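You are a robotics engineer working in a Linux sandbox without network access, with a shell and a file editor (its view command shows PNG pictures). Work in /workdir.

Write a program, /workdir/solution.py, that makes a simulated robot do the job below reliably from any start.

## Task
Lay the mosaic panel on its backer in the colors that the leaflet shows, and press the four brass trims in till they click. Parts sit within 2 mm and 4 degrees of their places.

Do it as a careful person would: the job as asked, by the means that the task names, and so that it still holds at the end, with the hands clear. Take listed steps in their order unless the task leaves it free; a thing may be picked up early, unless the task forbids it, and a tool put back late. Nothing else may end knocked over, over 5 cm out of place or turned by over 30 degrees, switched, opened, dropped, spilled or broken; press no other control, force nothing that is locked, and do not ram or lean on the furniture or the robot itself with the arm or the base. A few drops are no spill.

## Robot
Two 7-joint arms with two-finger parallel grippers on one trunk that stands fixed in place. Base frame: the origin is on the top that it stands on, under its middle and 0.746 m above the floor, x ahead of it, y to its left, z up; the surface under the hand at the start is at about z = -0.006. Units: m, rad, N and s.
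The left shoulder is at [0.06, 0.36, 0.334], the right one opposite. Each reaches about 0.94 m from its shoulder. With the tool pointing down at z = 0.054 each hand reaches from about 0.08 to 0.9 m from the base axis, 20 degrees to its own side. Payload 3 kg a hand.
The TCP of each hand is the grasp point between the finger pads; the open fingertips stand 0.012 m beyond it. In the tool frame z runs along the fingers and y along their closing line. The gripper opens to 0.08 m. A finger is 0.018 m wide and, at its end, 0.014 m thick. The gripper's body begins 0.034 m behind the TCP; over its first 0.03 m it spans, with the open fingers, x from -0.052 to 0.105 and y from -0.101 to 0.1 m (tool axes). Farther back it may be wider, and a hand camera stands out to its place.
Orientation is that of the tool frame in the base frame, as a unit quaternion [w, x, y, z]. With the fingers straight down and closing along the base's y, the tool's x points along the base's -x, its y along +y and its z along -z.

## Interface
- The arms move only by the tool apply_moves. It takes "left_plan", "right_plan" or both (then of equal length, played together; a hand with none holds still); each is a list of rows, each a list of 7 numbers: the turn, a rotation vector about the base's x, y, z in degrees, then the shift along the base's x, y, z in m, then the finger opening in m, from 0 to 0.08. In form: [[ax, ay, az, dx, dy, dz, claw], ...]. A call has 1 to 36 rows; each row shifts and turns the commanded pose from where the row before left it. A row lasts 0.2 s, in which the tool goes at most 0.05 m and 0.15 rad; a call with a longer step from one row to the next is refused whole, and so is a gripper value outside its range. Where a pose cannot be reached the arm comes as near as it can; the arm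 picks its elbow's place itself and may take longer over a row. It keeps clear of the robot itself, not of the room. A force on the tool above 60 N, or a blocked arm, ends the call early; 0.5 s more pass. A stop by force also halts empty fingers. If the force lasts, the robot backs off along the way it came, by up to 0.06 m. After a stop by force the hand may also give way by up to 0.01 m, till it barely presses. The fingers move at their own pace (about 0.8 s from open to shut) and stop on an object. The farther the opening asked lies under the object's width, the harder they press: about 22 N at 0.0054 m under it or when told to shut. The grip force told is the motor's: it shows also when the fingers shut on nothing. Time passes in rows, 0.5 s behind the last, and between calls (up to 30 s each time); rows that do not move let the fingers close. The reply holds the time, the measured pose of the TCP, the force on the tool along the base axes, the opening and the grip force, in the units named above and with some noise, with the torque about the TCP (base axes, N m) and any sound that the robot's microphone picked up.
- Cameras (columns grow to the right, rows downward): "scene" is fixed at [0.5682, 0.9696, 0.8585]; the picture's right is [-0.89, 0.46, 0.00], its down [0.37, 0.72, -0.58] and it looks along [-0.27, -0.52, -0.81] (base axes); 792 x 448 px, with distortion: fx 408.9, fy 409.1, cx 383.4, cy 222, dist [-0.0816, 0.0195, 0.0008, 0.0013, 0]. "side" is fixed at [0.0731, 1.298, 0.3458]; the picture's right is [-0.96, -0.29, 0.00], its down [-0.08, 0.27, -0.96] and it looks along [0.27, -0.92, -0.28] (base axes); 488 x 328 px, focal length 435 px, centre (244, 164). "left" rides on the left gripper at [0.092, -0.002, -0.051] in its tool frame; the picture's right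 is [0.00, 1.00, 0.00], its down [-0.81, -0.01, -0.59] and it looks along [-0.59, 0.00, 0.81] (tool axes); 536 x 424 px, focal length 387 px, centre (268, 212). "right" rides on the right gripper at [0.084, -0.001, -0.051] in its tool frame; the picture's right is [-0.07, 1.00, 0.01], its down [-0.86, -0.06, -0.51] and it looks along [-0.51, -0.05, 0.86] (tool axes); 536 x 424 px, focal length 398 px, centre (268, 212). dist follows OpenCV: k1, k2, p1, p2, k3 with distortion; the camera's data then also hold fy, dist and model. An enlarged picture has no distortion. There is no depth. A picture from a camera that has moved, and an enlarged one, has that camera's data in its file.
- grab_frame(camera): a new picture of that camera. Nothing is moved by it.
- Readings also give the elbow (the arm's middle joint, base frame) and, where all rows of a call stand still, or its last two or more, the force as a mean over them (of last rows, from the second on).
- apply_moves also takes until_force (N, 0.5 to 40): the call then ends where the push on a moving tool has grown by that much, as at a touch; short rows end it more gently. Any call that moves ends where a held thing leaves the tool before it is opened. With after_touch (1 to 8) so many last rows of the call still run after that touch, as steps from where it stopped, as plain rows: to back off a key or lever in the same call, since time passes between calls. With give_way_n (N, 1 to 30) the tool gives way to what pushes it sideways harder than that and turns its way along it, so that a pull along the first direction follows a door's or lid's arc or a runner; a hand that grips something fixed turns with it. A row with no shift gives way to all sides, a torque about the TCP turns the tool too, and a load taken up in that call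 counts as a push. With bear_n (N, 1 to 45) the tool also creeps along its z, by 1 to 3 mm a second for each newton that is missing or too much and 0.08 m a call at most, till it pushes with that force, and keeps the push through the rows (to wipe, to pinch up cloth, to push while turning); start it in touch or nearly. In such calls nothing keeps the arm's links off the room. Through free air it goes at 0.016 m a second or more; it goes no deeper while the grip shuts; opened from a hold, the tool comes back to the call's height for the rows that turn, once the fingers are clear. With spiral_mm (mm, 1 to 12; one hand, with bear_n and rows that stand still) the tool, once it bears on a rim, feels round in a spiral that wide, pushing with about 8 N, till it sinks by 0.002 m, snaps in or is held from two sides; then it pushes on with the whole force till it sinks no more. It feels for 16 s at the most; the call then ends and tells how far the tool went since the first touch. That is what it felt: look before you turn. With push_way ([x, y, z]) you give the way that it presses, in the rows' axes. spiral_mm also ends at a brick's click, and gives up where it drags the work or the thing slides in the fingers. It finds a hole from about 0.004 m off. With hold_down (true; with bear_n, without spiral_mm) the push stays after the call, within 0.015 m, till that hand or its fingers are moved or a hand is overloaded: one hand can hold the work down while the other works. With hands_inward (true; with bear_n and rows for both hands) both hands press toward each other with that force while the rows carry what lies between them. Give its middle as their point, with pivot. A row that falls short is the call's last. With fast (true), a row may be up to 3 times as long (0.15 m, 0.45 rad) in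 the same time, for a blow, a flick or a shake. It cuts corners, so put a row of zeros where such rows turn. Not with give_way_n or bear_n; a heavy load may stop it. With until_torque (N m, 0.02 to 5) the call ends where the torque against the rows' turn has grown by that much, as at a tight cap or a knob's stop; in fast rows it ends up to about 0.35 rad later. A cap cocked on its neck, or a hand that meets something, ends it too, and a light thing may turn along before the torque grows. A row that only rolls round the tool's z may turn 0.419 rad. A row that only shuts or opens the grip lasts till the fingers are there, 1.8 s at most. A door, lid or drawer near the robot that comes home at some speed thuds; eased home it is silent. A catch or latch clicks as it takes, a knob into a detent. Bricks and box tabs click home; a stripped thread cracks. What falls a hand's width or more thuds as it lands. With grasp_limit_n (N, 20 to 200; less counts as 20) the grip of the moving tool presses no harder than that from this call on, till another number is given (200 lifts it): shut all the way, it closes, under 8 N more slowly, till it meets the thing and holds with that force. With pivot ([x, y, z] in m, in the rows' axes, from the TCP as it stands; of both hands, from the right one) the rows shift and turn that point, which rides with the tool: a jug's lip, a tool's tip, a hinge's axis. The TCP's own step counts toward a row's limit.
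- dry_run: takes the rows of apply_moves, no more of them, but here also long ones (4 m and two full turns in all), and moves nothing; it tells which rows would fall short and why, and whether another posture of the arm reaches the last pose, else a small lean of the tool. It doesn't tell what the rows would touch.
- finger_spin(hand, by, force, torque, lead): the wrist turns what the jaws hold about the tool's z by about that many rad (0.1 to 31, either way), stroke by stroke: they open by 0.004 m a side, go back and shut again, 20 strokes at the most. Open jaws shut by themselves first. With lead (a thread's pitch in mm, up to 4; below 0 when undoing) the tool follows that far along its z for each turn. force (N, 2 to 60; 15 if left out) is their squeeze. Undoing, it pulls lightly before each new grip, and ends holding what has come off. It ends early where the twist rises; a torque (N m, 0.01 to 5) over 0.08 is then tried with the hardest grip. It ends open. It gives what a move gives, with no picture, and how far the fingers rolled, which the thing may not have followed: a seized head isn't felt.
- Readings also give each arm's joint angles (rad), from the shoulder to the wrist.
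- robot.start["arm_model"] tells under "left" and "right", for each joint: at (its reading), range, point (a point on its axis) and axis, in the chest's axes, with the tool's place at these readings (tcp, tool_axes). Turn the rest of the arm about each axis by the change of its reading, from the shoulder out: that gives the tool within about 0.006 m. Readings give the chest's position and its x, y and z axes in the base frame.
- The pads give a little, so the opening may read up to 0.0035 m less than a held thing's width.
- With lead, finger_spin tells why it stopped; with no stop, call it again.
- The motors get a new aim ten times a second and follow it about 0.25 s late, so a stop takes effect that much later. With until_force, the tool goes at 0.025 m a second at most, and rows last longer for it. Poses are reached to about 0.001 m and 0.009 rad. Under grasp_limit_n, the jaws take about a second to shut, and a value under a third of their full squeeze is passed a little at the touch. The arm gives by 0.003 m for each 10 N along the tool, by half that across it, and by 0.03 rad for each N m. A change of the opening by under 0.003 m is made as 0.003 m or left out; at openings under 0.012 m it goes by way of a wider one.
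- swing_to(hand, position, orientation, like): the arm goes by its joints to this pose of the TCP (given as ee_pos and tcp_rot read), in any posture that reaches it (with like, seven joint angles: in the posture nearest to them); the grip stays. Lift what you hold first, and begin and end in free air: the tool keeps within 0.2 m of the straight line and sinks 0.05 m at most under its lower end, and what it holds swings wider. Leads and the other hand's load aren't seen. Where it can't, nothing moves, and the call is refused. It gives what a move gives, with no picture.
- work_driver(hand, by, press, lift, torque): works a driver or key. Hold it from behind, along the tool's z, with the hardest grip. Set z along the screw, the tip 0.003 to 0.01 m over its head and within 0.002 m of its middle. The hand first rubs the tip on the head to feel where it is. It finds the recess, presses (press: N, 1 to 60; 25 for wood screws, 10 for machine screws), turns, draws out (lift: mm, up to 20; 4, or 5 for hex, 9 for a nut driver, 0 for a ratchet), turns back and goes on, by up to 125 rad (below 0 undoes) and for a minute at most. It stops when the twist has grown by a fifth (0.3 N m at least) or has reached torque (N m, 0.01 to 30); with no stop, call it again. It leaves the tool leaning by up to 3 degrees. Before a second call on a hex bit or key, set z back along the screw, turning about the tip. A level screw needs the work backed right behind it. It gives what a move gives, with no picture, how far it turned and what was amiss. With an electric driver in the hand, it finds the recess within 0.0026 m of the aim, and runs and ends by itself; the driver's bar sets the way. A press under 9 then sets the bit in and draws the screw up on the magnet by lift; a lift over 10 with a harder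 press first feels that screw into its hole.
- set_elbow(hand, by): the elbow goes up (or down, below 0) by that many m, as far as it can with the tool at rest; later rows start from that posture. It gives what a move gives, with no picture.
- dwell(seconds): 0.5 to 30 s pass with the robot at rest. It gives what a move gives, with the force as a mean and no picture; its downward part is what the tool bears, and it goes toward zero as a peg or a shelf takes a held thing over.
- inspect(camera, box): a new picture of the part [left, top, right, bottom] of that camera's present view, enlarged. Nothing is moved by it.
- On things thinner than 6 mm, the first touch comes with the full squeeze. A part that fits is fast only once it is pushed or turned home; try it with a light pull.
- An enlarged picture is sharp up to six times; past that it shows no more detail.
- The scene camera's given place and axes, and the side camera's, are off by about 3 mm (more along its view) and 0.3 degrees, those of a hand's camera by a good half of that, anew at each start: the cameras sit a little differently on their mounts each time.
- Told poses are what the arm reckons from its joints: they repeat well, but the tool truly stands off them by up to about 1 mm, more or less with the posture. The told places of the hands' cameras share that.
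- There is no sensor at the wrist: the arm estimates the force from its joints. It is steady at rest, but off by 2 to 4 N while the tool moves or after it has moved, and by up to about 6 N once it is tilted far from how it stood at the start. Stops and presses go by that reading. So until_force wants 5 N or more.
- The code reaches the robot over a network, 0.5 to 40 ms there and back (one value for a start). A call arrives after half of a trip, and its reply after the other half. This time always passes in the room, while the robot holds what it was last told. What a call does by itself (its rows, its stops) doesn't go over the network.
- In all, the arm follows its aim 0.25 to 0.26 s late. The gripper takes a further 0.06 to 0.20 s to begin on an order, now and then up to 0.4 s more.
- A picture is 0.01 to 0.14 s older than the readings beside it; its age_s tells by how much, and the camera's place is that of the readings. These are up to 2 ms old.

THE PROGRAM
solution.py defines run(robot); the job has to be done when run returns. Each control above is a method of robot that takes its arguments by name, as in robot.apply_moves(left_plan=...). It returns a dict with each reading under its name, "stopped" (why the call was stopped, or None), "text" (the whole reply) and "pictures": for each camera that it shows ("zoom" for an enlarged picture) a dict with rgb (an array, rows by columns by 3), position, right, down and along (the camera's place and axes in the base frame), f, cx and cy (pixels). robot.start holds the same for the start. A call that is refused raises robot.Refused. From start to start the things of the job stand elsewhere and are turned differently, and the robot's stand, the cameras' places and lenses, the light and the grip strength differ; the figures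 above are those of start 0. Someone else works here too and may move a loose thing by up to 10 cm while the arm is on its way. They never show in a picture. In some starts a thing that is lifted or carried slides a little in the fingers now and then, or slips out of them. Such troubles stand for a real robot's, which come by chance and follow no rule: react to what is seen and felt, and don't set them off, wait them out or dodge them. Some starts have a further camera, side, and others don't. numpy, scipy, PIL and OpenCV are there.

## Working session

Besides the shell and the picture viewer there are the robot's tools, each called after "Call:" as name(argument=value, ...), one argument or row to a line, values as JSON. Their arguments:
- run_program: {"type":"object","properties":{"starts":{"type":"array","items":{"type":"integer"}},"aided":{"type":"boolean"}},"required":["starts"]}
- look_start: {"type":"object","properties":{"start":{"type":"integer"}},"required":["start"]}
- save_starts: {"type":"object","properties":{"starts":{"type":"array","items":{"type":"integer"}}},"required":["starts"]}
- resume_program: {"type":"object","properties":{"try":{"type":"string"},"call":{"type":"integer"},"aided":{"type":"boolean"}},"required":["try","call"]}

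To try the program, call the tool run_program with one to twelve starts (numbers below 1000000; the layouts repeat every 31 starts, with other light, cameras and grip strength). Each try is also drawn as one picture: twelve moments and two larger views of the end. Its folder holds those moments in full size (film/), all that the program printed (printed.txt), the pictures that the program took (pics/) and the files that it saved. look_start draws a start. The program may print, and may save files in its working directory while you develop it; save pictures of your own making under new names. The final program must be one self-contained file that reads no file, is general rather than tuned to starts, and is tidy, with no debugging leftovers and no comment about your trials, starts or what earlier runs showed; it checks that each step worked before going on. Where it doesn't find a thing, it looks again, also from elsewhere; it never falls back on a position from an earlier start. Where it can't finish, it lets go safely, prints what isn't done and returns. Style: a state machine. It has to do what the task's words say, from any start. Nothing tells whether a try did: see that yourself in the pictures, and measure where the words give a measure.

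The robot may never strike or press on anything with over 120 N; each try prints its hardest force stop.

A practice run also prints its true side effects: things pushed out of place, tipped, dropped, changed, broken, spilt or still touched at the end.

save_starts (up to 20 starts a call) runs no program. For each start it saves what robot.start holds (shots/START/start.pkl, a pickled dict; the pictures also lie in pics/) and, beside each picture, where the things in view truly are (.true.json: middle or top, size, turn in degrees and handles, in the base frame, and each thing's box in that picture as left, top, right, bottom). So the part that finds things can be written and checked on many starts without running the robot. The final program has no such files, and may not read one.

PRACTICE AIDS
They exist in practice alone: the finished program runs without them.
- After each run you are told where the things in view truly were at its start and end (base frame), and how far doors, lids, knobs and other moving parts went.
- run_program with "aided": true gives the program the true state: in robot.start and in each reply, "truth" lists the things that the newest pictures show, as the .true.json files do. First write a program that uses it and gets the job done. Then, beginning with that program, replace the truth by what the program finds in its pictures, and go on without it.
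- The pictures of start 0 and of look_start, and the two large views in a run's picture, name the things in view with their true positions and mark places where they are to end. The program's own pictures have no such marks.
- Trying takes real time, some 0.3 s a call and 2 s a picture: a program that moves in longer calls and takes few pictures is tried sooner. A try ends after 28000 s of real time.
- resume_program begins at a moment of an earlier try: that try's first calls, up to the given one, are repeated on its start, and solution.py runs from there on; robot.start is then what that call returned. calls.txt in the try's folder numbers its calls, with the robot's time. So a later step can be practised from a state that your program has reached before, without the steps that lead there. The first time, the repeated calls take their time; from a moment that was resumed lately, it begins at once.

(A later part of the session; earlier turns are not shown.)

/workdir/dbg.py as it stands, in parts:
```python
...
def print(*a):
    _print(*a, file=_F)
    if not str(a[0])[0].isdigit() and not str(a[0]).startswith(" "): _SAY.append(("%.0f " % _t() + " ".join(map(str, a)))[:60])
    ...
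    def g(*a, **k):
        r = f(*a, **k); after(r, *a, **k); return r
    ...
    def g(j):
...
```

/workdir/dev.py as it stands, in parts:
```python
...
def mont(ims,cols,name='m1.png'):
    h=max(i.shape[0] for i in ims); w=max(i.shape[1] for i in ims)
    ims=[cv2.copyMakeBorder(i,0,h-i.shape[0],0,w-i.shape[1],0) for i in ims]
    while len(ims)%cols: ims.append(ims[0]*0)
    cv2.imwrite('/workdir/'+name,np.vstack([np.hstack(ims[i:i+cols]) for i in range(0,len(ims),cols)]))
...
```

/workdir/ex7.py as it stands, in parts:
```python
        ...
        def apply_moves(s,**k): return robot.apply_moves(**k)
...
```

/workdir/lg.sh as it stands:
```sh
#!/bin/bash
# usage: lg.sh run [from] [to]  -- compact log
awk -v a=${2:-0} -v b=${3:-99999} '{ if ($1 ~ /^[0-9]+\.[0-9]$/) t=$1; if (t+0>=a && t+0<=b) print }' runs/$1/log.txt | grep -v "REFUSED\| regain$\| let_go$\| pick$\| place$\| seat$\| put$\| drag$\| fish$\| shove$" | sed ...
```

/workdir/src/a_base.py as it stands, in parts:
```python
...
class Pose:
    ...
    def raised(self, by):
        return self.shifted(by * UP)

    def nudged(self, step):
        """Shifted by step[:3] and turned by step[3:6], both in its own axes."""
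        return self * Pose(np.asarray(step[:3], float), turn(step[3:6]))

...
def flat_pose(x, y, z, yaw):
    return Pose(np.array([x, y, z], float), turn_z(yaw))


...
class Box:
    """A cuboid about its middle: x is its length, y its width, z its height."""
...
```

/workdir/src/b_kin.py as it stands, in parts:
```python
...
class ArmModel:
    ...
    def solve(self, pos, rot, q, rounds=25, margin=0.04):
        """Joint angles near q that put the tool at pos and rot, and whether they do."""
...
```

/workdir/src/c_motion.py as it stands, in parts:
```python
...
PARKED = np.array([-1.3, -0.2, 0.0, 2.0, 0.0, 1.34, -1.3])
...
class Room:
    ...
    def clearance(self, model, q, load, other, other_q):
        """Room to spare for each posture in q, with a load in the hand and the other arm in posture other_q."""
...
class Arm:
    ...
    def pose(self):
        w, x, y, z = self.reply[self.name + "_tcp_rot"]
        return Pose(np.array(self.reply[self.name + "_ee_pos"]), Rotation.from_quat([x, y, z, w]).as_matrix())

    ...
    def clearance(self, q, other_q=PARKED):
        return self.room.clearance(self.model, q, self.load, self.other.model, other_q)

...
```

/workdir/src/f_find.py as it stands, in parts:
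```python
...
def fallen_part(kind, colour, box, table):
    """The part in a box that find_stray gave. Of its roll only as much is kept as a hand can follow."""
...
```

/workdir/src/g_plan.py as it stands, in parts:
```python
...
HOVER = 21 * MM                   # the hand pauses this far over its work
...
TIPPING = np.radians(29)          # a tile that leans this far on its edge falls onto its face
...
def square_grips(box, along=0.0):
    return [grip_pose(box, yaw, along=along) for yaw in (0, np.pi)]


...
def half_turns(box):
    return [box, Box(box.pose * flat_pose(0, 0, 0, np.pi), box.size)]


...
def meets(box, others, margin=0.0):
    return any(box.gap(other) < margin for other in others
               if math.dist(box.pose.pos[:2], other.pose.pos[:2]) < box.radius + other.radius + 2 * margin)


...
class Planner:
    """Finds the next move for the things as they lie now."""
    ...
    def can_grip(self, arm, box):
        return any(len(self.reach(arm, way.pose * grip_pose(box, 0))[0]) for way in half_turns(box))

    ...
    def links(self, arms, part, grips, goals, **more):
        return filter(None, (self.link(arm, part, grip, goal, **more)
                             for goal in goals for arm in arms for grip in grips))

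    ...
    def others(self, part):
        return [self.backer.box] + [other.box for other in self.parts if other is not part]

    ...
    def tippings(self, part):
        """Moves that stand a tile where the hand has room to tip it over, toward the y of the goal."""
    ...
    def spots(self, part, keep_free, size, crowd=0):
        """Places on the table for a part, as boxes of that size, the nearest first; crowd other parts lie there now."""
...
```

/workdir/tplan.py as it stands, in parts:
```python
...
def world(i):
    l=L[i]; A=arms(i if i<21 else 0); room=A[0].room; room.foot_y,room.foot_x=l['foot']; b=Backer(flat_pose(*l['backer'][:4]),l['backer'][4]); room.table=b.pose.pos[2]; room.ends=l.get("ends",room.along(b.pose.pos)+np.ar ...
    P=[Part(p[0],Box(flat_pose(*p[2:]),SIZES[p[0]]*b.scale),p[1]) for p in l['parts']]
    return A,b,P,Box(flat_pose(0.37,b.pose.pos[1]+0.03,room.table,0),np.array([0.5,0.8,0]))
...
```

View /workdir/m1.png

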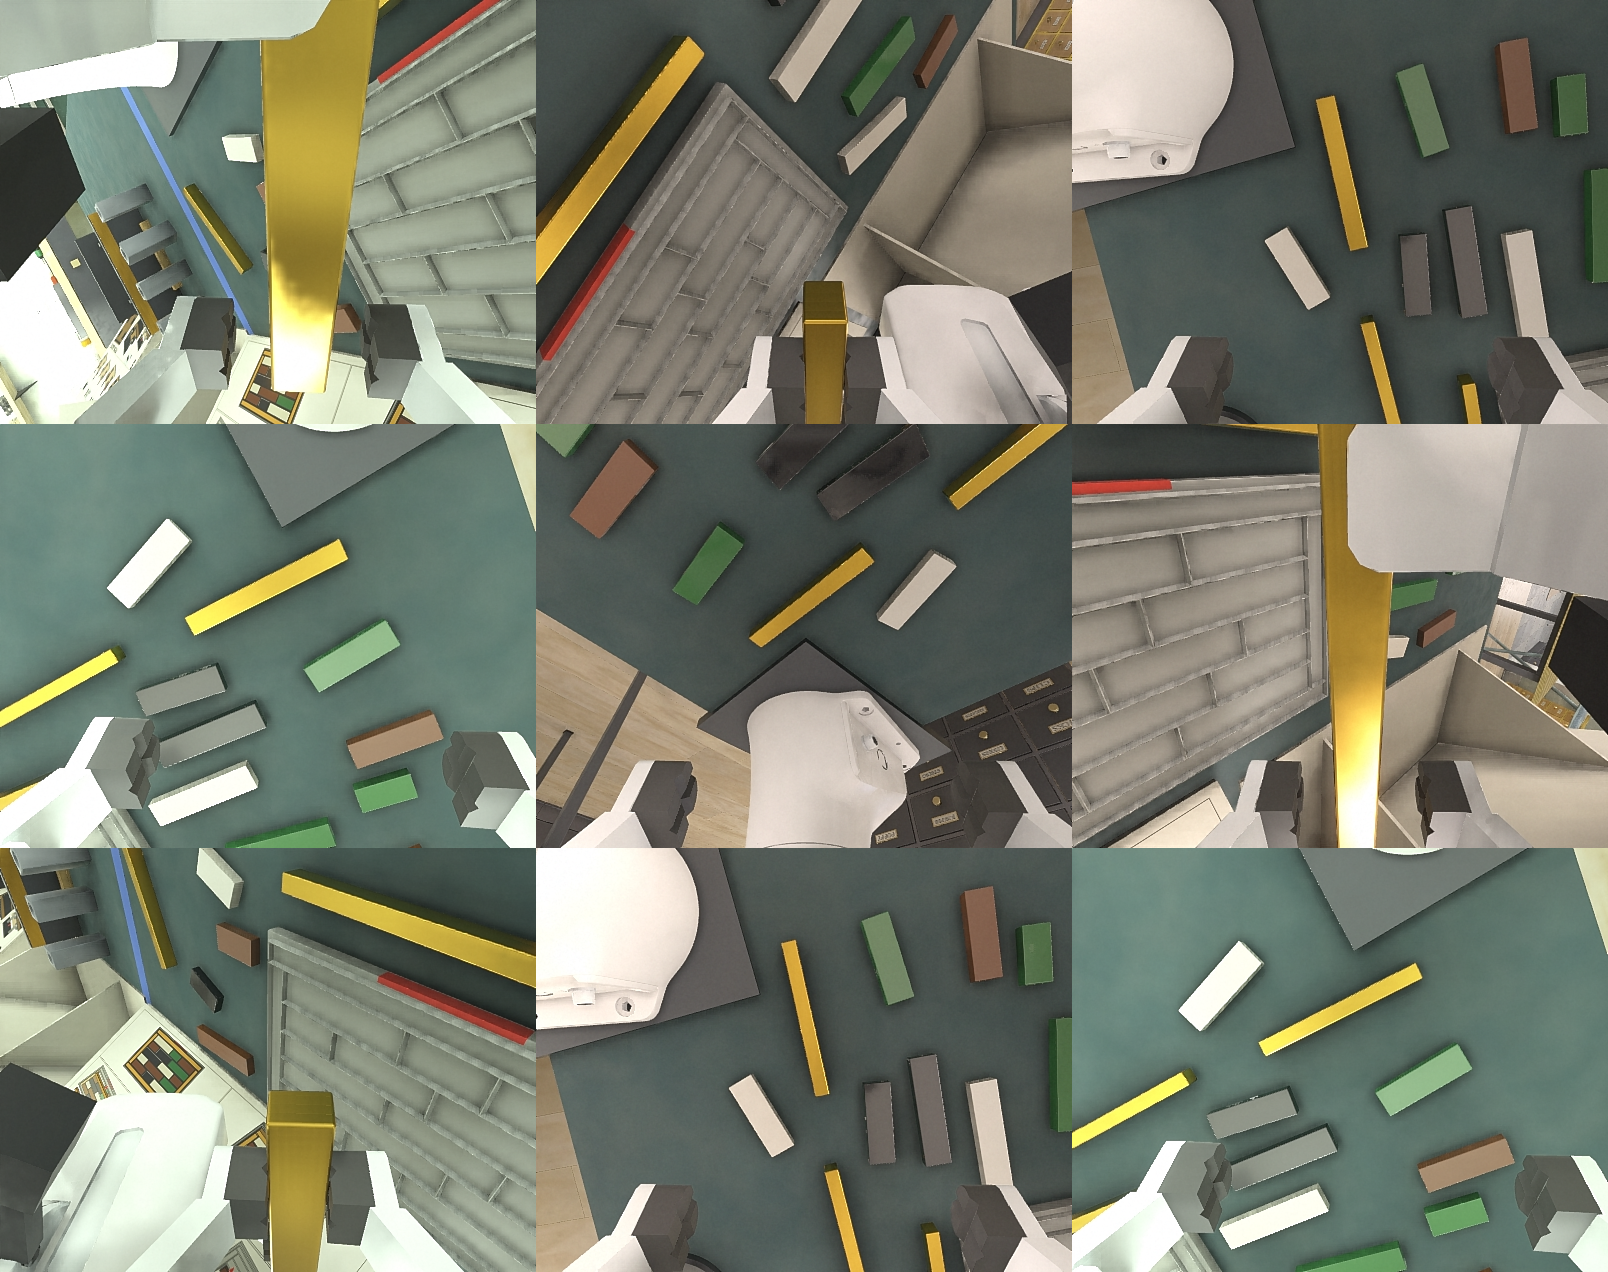

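```bash
cd /workdir && ./lg.sh 030_start1 3040 3110 | grep -v true; echo; ./lg.sh 030_start2 1130 1420 | grep -v true
```

```text
 touch 1.2 over table, 7.7 over lowest
3051.8 CHOOSE right pick brass short trim of step 7 short trim [ 0.27 -0.451] [0.079 0.209] lean 0 cost 3.4 cpu 0.1
 #241 box 0.97 d [ 1.9 -0.3 0. ] [ 0. 0. -0.4]
 touch -0.2 over table, 5.8 over lowest
 lifted along 0.000 width 10.8 F [-1.2 1.1 -0.9] T [-0.09 0.07 -0.32]
 width -1.0
 #242 box 0.73 d [0.8 0.1 0. ] [-0. 0.1 -0. ]
 #242 backer 0.90 d [ 0.1 -1.2 0.2] -0.14 deg
 touch 22.2 over table, 4.4 over lowest
3107.4 latch
 touch 27.3 over table, 3.7 over lowest
 heard None | stopped stopped in row 2 (right hand): the force on the tool passed its limit 
latch: the brass short trim of step 7 has not clicked

 #88 box 0.95 d [ 5.7 -0. -2. ] [-0. 0.4 -0.1]
 #88 backer 0.90 d [ 0.2 0.7 -0.4] 0.25 deg
 touch 28.3 over table, 7.7 over lowest
1158.3 latch
 touch 30.8 over table, 7.0 over lowest
latch: the brass short trim of step 7 has not clicked
 #89 backer 0.84 d [0.9 0.7 0. ] -0.12 deg
 #92 stray brass 130 0.96 ([0.341, 0.564, 0.021]), 'yaw -0 tilt 3 h 16')
1187.0 CHOOSE left shove brass short trim of step 7 short trim [0.341 0.564] [-0.003 -0. ] lean 0 cost 0.3 cpu 0.1
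 touch 30.9 over table, 9.6 over lowest
 heard snap | stopped None
1196.9 latch
 touch 28.3 over table, 4.5 over lowest
1201.0 CHOOSE left pick brass long trim of step 8 long trim [0.25 0.065] [0.013 0.375] lean 0 cost 3.3 cpu 0.1
 #93 box 0.97 d [ 1.3 -0.2 0. ] [-0. -0. -0.1]
 touch 0.3 over table, 6.3 over lowest
 lifted along 0.000 width 10.8 F [ 0.4 1.8 -1.8] T [ 0. 0.02 -0.02]
 width -1.1
 #94 box 0.73 d [0. 0.1 0. ] [-0. -0. -0.1]
 #94 backer 0.89 d [-0.4 0.1 0.4] -0.14 deg
 heard snap | stopped stopped in row 13 (left hand): the force on the tool changed by as muc
 touch 23.9 over table, 5.4 over lowest
1237.5 latch
 touch 28.3 over table, 4.5 over lowest
1243.2 CHOOSE left drag None None [0.338 0.44 ] [-0.034 -0.023] lean 0 cost 3.6 cpu 0.7
 #95 backer 0.91 d [0.8 0.5 0. ] -0.02 deg
 touch 22.1 over table, 14.2 over lowest
 #96 backer 0.91 d [ 2.4 1.4 -0. ] 0.04 deg
1271.8 CHOOSE left pick brass long trim of step 8 long trim [0.122 0.525] [ 0.26 -0.106] lean 0 cost 3.6 cpu 0.1
 #97 box 0.97 d [ 0.4 0.5 -0. ] [-0. 0. 0.5]
 touch 0.1 over table, 6.1 over lowest
 lifted along 0.000 width 10.8 F [ 1.3 4.2 -4.6] T [ 0.01 0.03 -0.04]
 width -1.1
 #98 box 0.73 d [ 7.8 -0.1 1.3] [ 0. -4.6 -0.1]
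 #98 backer 0.81 d [-0.1 0.1 -0.4] 0.08 deg
place: the fingers felt nothing under them
 touch 11.4 over table, 8.3 over lowest
 #99 backer 0.91 d [-0.1 0.2 0. ] -0.09 deg
 #102 stray brass 258 0.79 ([0.27 , 0.245, 0.009]), 'yaw -0 tilt 7 h 16')
1352.0 CHOOSE left pick brass long trim of step 8 long trim [0.27 0.245] [0.111 0.175] lean 0 cost 3.5 cpu 0.1
 #103 box 0.98 d [0.4 0.3 0. ] [-0. 0. -0.2]
 touch 0.4 over table, 6.4 over lowest
 lifted along 0.000 width 10.8 F [-0.1 3.8 -0.5] T [-0.4 -0.13 -0.05]
 width -1.1
 #104 box 0.73 d [-0. -0.2 -0. ] [ 0. 0. -0.1]
 #104 backer 0.83 d [ 0.1 -0.1 -0.1] 0.09 deg
 heard snap | stopped stopped in row 12 (left hand): the force on the tool changed by as muc
 touch 23.6 over table, 5.1 over lowest
1401.5 latch
 touch 28.4 over table, 4.6 over lowest
1406.7 CHOOSE left drag None None [0.306 0.419] [ 0.017 -0. ] lean 0 cost 3.7 cpu 0.4
 #105 backer 0.90 d [ 0.3 -0.2 0. ] -0.24 deg
 touch 22.2 over table, 14.3 over lowest
 #106 backer 0.89 d [-3.5 -0.7 0. ] -0.03 deg
```

```bash
cd /workdir && ls runs/032_start1/pics runs/032_start1/film; python - <<'E'
import cv2,glob
fs=sorted(glob.glob('/workdir/runs/032_start1/pics/*.png'))[-6:]
print(fs)
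from dev import mont
mont([cv2.imread(f) for f in fs if 'scene' in f or 'right' in f][-2:],2)
E
```

```text
runs/032_start1/film:
00_60s.png
01_60s.png
02_60s.png
03_65s.png
04_65s.png
05_65s.png
06_65s.png
07_65s.png
08_65s.png
09_67s.png
10_67s.png
11_67s.png

runs/032_start1/pics:
057_scene.json
057_scene.png
058_right.json
058_right.png
['/workdir/runs/032_start1/pics/057_scene.png', '/workdir/runs/032_start1/pics/058_right.png']
```

View /workdir/m1.png

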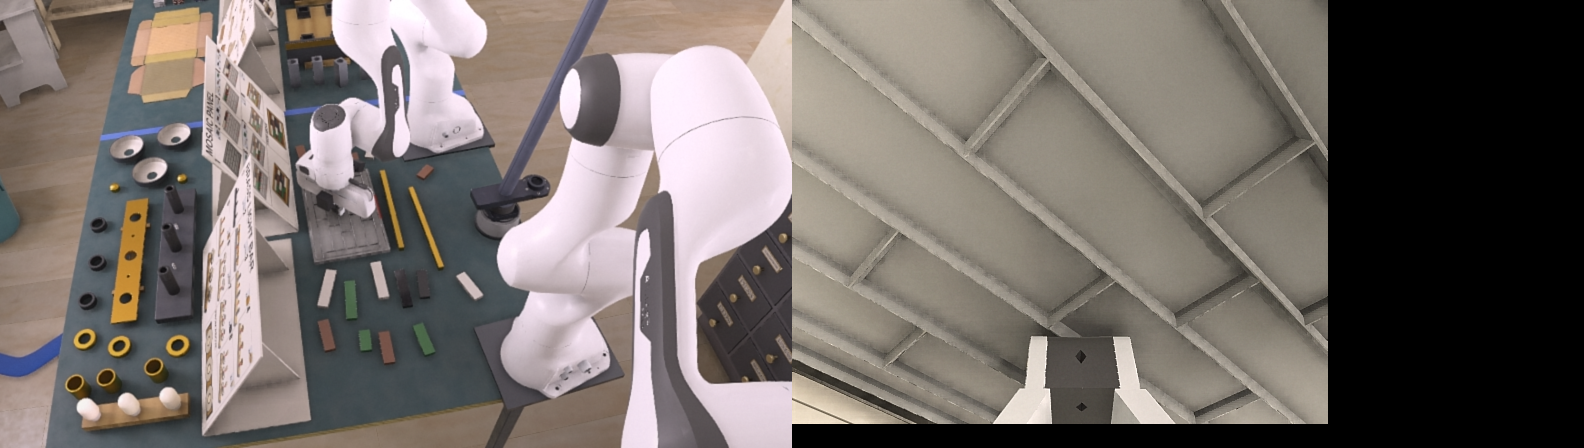

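```bash
cd /workdir && cat > solution.py <<'E'
import numpy as np, re
def run(robot):
    rng = np.random.default_rng(0)
    r = robot.start; p0 = np.array(r["right_ee_pos"]); p0[2] = 0.030
    for name, dx, op in (("shut", 0, 0), ("shut-27mm", -0.027, 0), ("open14", 0, 0.014)):
        out = []
        for i in range(30):
            d = p0 + [dx + rng.uniform(-.002, .002), rng.uniform(-.002, .002), rng.uniform(-.001, .001)] - r["right_ee_pos"]
            r = robot.apply_moves(right_plan=[[0,0,0,0,0,float(d[2]),op],[0,0,0,float(d[0]),float(d[1]),0,op]])
            a = re.findall(r"limit at (\d+) N", r["text"])
            if i == 0: r = robot.apply_moves(right_plan=[[0,0,0,0,0,0,op]])
            r = robot.apply_moves(right_plan=[[0,0,0,0,0,-0.00192,op]]*10, until_force=6)
            b = re.findall(r"limit at (\d+) N", r["text"])
            out.append("%.1f%s%s" % (r["right_ee_pos"][2]*1000, " up"+a[0] if a else "", " !"+b[0] if b else ""))
        print(name, ", ".join(out))
E
```

```text
(no output)
```

Call:
resume_program(
  try="030_start1",
  call=44,
  aided=true,
)

```text
start 1: the program ran to its end; ended at 313 s after 183 calls; force stops 6, the hardest at 60 N; side effects: mosaic backer is still touched; picture: runs/033_start1/film.png
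truly, at the start (base frame, m): ribbed backer middle [0.355, -0.121, 0.002], turned -93.0 degrees; long white tile middle [0.436, 0.084, -0.001], turned 67.0 degrees; short black tile middle [0.35, -0.362, -0.001], turned -114.0 degrees; medium brown tile middle [0.46, 0.199, -0.001], turned -89.0 degrees; medium green tile middle [0.268, 0.26, -0.001], turned -86.0 degrees; long brown tile middle [0.416, -0.341, -0.001], turned -87.0 degrees; short white tile middle [0.236, -0.317, -0.001], turned -116.0 degrees; short brown tile middle [0.118, -0.206, -0.001], turned -141.0 degrees; medium white tile middle [0.131, 0.16, -0.001], turned -75.0 degrees; long black tile middle [0.273, 0.126, -0.001], turned 85.0 degrees; long green tile middle [0.392, 0.127, -0.001], turned -100.0 degrees; medium black tile middle [0.228, 0.127, -0.001], turned -100.0 degrees; short brown tile middle [0.285, -0.299, -0.001], turned -93.0 degrees; medium brown tile middle [0.347, 0.258, -0.001], turned -96.0 degrees; short green tile middle [0.386, 0.232, -0.001], turned -98.0 degrees; long white tile middle [0.318, 0.092, -0.001], turned -94.0 degrees
truly, at the end (base frame, m): ribbed backer middle [0.388, -0.092, 0.002], turned -94.0 degrees; long white tile middle [0.437, 0.09, -0.001], turned 67.0 degrees; short black tile middle [0.35, -0.362, -0.001], turned -114.0 degrees; medium brown tile middle [0.46, 0.199, -0.001], turned -89.0 degrees; medium green tile middle [0.268, 0.26, -0.001], turned -86.0 degrees; long brown tile middle [0.416, -0.341, -0.001], turned -87.0 degrees; short white tile middle [0.236, -0.317, -0.001], turned -116.0 degrees; short brown tile middle [0.118, -0.206, -0.001], turned -141.0 degrees; medium white tile middle [0.131, 0.16, -0.001], turned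 -75.0 degrees; long black tile middle [0.273, 0.126, -0.001], turned 85.0 degrees; long green tile middle [0.392, 0.127, -0.001], turned -100.0 degrees; medium black tile middle [0.228, 0.127, -0.001], turned -100.0 degrees; short brown tile middle [0.285, -0.299, -0.001], turned -93.0 degrees; medium brown tile middle [0.347, 0.258, -0.001], turned -96.0 degrees; short green tile middle [0.386, 0.232, -0.001], turned -98.0 degrees; long white tile middle [0.319, 0.097, -0.001], turned -94.0 degrees
shut 22.2, 22.2, 22.3, 22.1, 22.5, 22.2, 22.4, 22.0, 22.1, 22.2, 22.5, 22.2, 22.1, 22.2 !60, 22.3, 22.1, 22.2, 22.1, 22.2, 22.2, 22.2, 22.2, 22.2, 22.1, 22.2, 22.2, 22.2, 22.1, 22.1, 22.3
shut-27mm 22.0, 22.2, 22.2, 22.2, 22.3, 22.5, 22.1, 22.0, 22.2, 22.2 !60, 22.3, 22.2, 22.1, 22.3, 22.3, 22.3 !60, 22.3, 22.3, 22.1, 22.3, 22.1, 22.2, 22.2, 22.2, 22.1, 22.3, 22.2, 22.2, 22.3, 22.2 !60
open14 22.2, 22.3, 22.2, 22.2, 22.1, 22.4, 22.1, 22.5, 22.3, 22.1, 22.2, 22.3, 22.2, 22.2, 22.1, 22.3, 22.2, 21.9, 22.1, 22.3, 22.1 !60, 22.1, 22.0 !60, 22.2, 22.1, 22.1, 22.0, 22.1, 22.0, 22.3
```

```bash
cd /workdir && for r in runs/02[5-9]_*; do echo $r $(grep -c "tip_over" $r/log.txt) $(grep -c "def tip_over" $r/solution.py); done; grep -A14 "def tip_over" runs/029_start3/solution.py; grep -B2 -A8 "tip_over$" runs/029_start3/log.txt | cut -c1-140 | head -40
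```

```text
runs/025_start4 0
runs/026_start4 0
runs/027_start0 0 0
runs/027_start1 0 0
runs/027_start2 0 0
runs/027_start3 0 0
runs/027_start4 0 0
runs/027_start5 0 0
runs/028_start0 0 0
runs/028_start1 0 0
runs/028_start2 0 0
runs/028_start3 0 0
runs/028_start4 0 0
runs/028_start5 0 0
runs/029_start0 0 1
runs/029_start1 4 1
runs/029_start3 0 1
    def tip_over(self):
        """Tip a tile from its edge onto its face. The finger strokes upward, so that the tile does not slide."""
        move, arm, box = self.move, self.move.arm, self.move.part.box
        arm.set_fingers(grip_span(box, move.grip) + 3 * PLAY)
        arm.aim((box.pose * move.grip).raised(HOVER), move.start)
        if arm.sink(box.top - 9 * MM):
            raise Setback("something lies under the fingers")
        arm.play(arm.rows(1.7 * (move.goal.pose.pos - box.pose.pos) + 0.017 * UP, speed=0.03))
        arm.rise(0.04)
        self.parts.remove(move.part)
        self.suspect = [move.goal.pose.pos]
        return self.search

    def lift(self, box):
        arm = self.move.armgrep: runs/025_start4/log.txt: No such file or directory
grep: runs/026_start4/log.txt: No such file or directory
```

```bash
cd /workdir && cat t44.py; cat src/b_kin.py | sed -n 1,60p
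```

```text
from tplan import *
rng=np.random.default_rng(0)
for i in (0,1,2,3):
    A,b,P,bench=world(i)
    for a in A: a.reply=dict(a.reply); a.reply[a.name+'_joint angles']=PARKED
    T=[p for p in P if 'trim' in p.kind]
    for p in T:
        q=fallen_part(p.kind,p.colour,Box(p.box.pose,p.box.size[[0,2,1]]),b.pose.pos[2]); t=time.time()
        pl=Planner(A,b,[],[q if x is p else x for x in T],bench); M=list(pl.hand_overs(q)); m=easiest(M)
        out=lambda m: bool(m.grip.rot[0,0]*m.grip.pos[0]>0)
        print(i,p.kind,p.box.pose.pos[:2].round(2),len(M),sum(out(x) and out(x.then) for x in M),m and (m.arm.name,round(float(m.cost),1),out(m),out(m.then),round(np.degrees(m.goal.pose.yaw)),round(float(m.then.arm.clearance(m.then.start,m.end)[0]),3)),'%.0fs'%(time.time()-t))
# --------------------------------------------------------------------------
# The arms
# --------------------------------------------------------------------------

TIP = 0.012                       # the fingertips stand this far beyond the TCP
FINGER_WIDE, FINGER_THICK = 0.018, 0.014
FULL_OPEN = 0.08
FINGER_TIPS = CORNERS * [FINGER_WIDE, FULL_OPEN + 2 * FINGER_THICK, 2 * TIP]

# The hand as balls (x, y, z, radius) in the tool frame: body, camera, side box, wrist, fingertips.
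HAND_BALLS = np.array(
    [[x, y, z, 0.006] for x in (-0.024, 0.024) for y in np.linspace(-0.097, 0.097, 7) for z in (-0.04, -0.1, -0.15)]
    + [[0.098, 0, -0.063, 0.024], [0.06, 0, -0.08, 0.015], [-0.038, 0, -0.06, 0.024]]
    + [[0, 0, z, 0.052] for z in (-0.15, -0.2, -0.245)] + [[0, y, TIP, 0] for y in (-0.028, 0.028)])


def finger_boxes(tool, opening):
    """The pads and the shanks of both fingers."""
    parts = (((FINGER_THICK / 2, 0.003), (FINGER_WIDE, FINGER_THICK, 0.018)),
             ((0.017, -0.02), (0.022, 0.022, 0.03)))
    return [Box(tool * Pose(np.array([0, side * (opening / 2 + y), z]), np.eye(3)), np.array(size))
            for (y, z), size in parts for side in (-1, 1)]


class ArmModel:
    """Kinematics and bulk of one arm; all methods work on batches of joint angles."""

    def __init__(self, model, chest):
        self.reference = np.array(model["at"])
        self.low, self.high = np.array(model["range"]).T
        self.points = chest.to_world(model["point"])
        axes = np.array(model["axis"]) @ chest.rot.T
        self.axes = axes / np.linalg.norm(axes, axis=1, keepdims=True)
        tool_rot = Rotation.from_matrix(np.array(model["tool_axes"]).T).as_matrix()
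        self.tool = chest * Pose(np.array(model["tcp"]), tool_rot)
        self.shoulder = self.points[0]
        self.sense = np.sign(self.axes[0, 2])
        self.cross = np.cross(np.eye(3), self.axes[:, None, :])

    def forward(self, q):
        """Joint points, joint axes, tool position and tool rotation."""
        q = np.atleast_2d(q) - self.reference
        rot, shift = np.tile(np.eye(3), (len(q), 1, 1)), np.zeros((len(q), 3))
        points, axes = [], []
        for j, k in enumerate(self.cross):
            points.append(rot @ self.points[j] + shift)
            axes.append(rot @ self.axes[j])
            angle = q[:, j, None, None]
            rot = rot @ (np.eye(3) + np.sin(angle) * k + (1 - np.cos(angle)) * (k @ k))
            shift = points[-1] - rot @ self.points[j]
        return np.stack(points, 1), np.stack(axes, 1), rot @ self.tool.pos + shift, rot @ self.tool.rot

    def pose_at(self, q):
        _, _, pos, rot = self.forward(q)
        return Pose(pos[0], rot[0])

    def solve(self, pos, rot, q, rounds=25, margin=0.04):
        """Joint angles near q that put the tool at pos and rot, and whether they do."""
        q = np.array(np.atleast_2d(q), float)
        for _ in range(rounds):
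```

```bash
cd /workdir && sed -n 1,25p tplan.py; cat > t50.py <<'E'
from tplan import *
for i in (1,3,0):
    A,b,P,bench=world(i)
    for a in A: a.reply=dict(a.reply); a.reply[a.name+'_joint angles']=PARKED
    for p in [p for p in P if 'tile' in p.kind][::3]:
        box=Box(p.box.pose.raised(0.0065),p.box.size[[0,2,1]])
        q=fallen_part(p.kind,p.colour,box,b.pose.pos[2]); t=time.time()
        pl=Planner(A,b,[],[q if x is p else x for x in P],bench)
        S=list(pl.spots(q,[],box.size))
        free=[g for s in S for g in half_turns(s) if not meets(Box(g.pose * flat_pose(0, 0.1, 0, 0), np.array([0.09, 0.08, 0])), pl.others(q))]
        M=list(itertools.islice(pl.tippings(q),12))
        print(i,p.kind,p.box.pose.pos[:2].round(2),q.on_side,len(S),len(free),len(M),'%.0fs'%(time.time()-t))
E
python t50.py
```

```text
from dev import *
L=pickle.load(open('lay.pkl','rb'))
for f in sorted(glob.glob('runs/*/lay.pkl')): L[int(f.split('start')[1].split('/')[0])%31]=pickle.load(open(f,'rb'))
def world(i):
    l=L[i]; A=arms(i if i<21 else 0); room=A[0].room; room.foot_y,room.foot_x=l['foot']; b=Backer(flat_pose(*l['backer'][:4]),l['backer'][4]); room.table=b.pose.pos[2]; room.ends=l.get("ends",room.along(b.pose.pos)+np.array([-0.465,0.58]))
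    P=[Part(p[0],Box(flat_pose(*p[2:]),SIZES[p[0]]*b.scale),p[1]) for p in l['parts']]
    return A,b,P,Box(flat_pose(0.37,b.pose.pos[1]+0.03,room.table,0),np.array([0.5,0.8,0]))
def sim(A,b,P,bench,verbose=True):
    S=make_slots(ROWS0); b0=b; n=0; T=time.time()
    for k in range(70):
        o=[s for s in S if not s.filled]
        if not o: break
        t=time.time()
        try: m=Planner(A,b,[],P,bench).next_move([s for s in o if s.step==o[0].step])
        except Setback as e: print('  FAIL',[str(s) for s in o if s.step==o[0].step],e,'%.1fs'%(time.time()-t)); break
        box=m.part.box if m.part else b.box
        if not m.slot:
            n+=1
            if verbose: print('  step',o[0].step,m.arm.name,'drag' if m.drags else 'carry',m.part and (m.part.colour+' '+m.part.kind),box.pose.pos[:2].round(3),(m.goal.pose.pos-box.pose.pos)[:2].round(3),'lean %.0f along %.3f cost %.1f %.1fs'%(np.degrees(m.grip.tilt),m.grip.to_world(TIP*UP)[0],m.cost,time.time()-t))
        if m.slot: m.slot.filled=True; P.remove(m.part)
        elif m.part: m.part.box=m.goal
        else: b=Backer(b.pose.shifted(m.goal.pose.pos-box.pose.pos),b.scale)
    print('  extra',n,'left',len(o),'%.0fs'%(time.time()-T))
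if __name__=='__main__':
  for i in (map(int,sys.argv[1:]) if sys.argv[1:] else sorted(L)):
1 short tile [ 0.24 -0.32] True 39 27 0 0s
1 medium tile [0.13 0.16] True 37 35 2 1s
1 long tile [0.39 0.13] True 19 11 0 1s
1 long tile [ 0.42 -0.34] True 15 11 0 0s
1 short tile [ 0.35 -0.36] True 47 22 0 1s
3 short tile [0.32 0.79] True 115 89 12 0s
3 long tile [0.23 0.67] True 94 92 12 0s
3 medium tile [0.42 0.67] True 83 66 12 0s
3 short tile [0.45 0.23] True 102 85 0 0s
3 long tile [0.38 0.83] True 66 57 12 0s
0 short tile [0.33 0.19] True 186 168 12 1s
0 medium tile [0.28 0.77] True 145 155 12 0s
0 short tile [0.46 0.67] True 189 169 12 0s
0 short tile [0.29 0.2 ] True 193 169 12 1s
0 short tile [0.39 0.15] True 188 168 12 2s
```

```bash
cd /workdir && cat > t50.py <<'E'
from tplan import *
for i in (1,):
    A,b,P,bench=world(i)
    for a in A: a.reply=dict(a.reply); a.reply[a.name+'_joint angles']=PARKED
    for p in [p for p in P if 'tile' in p.kind][::3]:
        box=Box(p.box.pose.raised(0.0065),p.box.size[[0,2,1]])
        q=fallen_part(p.kind,p.colour,box,b.pose.pos[2]); t=time.time()
        pl=Planner(A,b,[],[q if x is p else x for x in P],bench)
        S=list(pl.spots(q,[],box.size)); c=Counter()
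        for s in S:
          for g in half_turns(s):
            patch=Box(g.pose * flat_pose(0, 0.1, 0, 0), np.array([0.09, 0.08, 0]))
            f=not meets(patch,[o for o in pl.others(q) if o.size[2]>0.013])
            for m in pl.links(A,q,square_grips(box),[g]):
                tipped = (g.pose.nudged([0, 0.02, 0, -TIPPING, 0, 0]) * m.grip).raised(HOVER)
                qq,ok=m.arm.model.solve(tipped.pos,tipped.rot,m.end,margin=0.01)
                c[f,bool(ok[0]),bool(m.arm.clearance(qq)[0]>-0.003)]+=1
        print(i,p.kind,p.box.pose.pos[:2].round(2),[pl.can_grip(a,box) for a in A],len(S),dict(c))
    print([s.pose.pos[:2].round(2).tolist() for s in S])
E
python t50.py
```

```text
1 short tile [ 0.24 -0.32] [False, False] 39 {}
1 medium tile [0.13 0.16] [True, True] 37 {(True, True, False): 30, (True, True, True): 14, (True, False, True): 8, (True, False, False): 4, (False, False, False): 1, (False, True, False): 1, (False, False, True): 1, (False, True, True): 5}
1 long tile [0.39 0.13] [True, True] 19 {(True, True, False): 19, (True, True, True): 22, (True, False, True): 2, (True, False, False): 1, (False, True, True): 4}
1 long tile [ 0.42 -0.34] [False, False] 15 {}
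1 short tile [ 0.35 -0.36] [True, True] 47 {(True, False, False): 16, (True, True, False): 48, (False, True, False): 22, (False, False, False): 12, (False, True, True): 35, (True, False, True): 7, (True, True, True): 12, (False, False, True): 2}
[[0.35, -0.35], [0.35, -0.35], [0.35, -0.37], [0.35, -0.37], [0.37, -0.35], [0.37, -0.37], [0.33, -0.35], [0.33, -0.37], [0.35, -0.33], [0.35, -0.33], [0.35, -0.39], [0.37, -0.33], [0.33, -0.33], [0.35, -0.31], [0.35, -0.31], [0.37, -0.31], [0.33, -0.31], [0.35, -0.29], [0.19, -0.45], [0.19, -0.25], [0.19, -0.23], [0.19, -0.21], [0.13, -0.13], [0.13, -0.11], [0.13, -0.09], [0.13, -0.07], [0.13, -0.05], [0.13, -0.03], [0.13, -0.01], [0.13, 0.01], [0.13, 0.03], [0.13, 0.05], [0.13, 0.07], [0.19, 0.19], [0.19, 0.21], [0.19, 0.21], [0.21, 0.23], [0.19, 0.23], [0.19, 0.23], [0.17, 0.23], [0.15, 0.23], [0.21, 0.25], [0.19, 0.25], [0.21, 0.27], [0.19, 0.27], [0.41, 0.29], [0.43, 0.29]]
```

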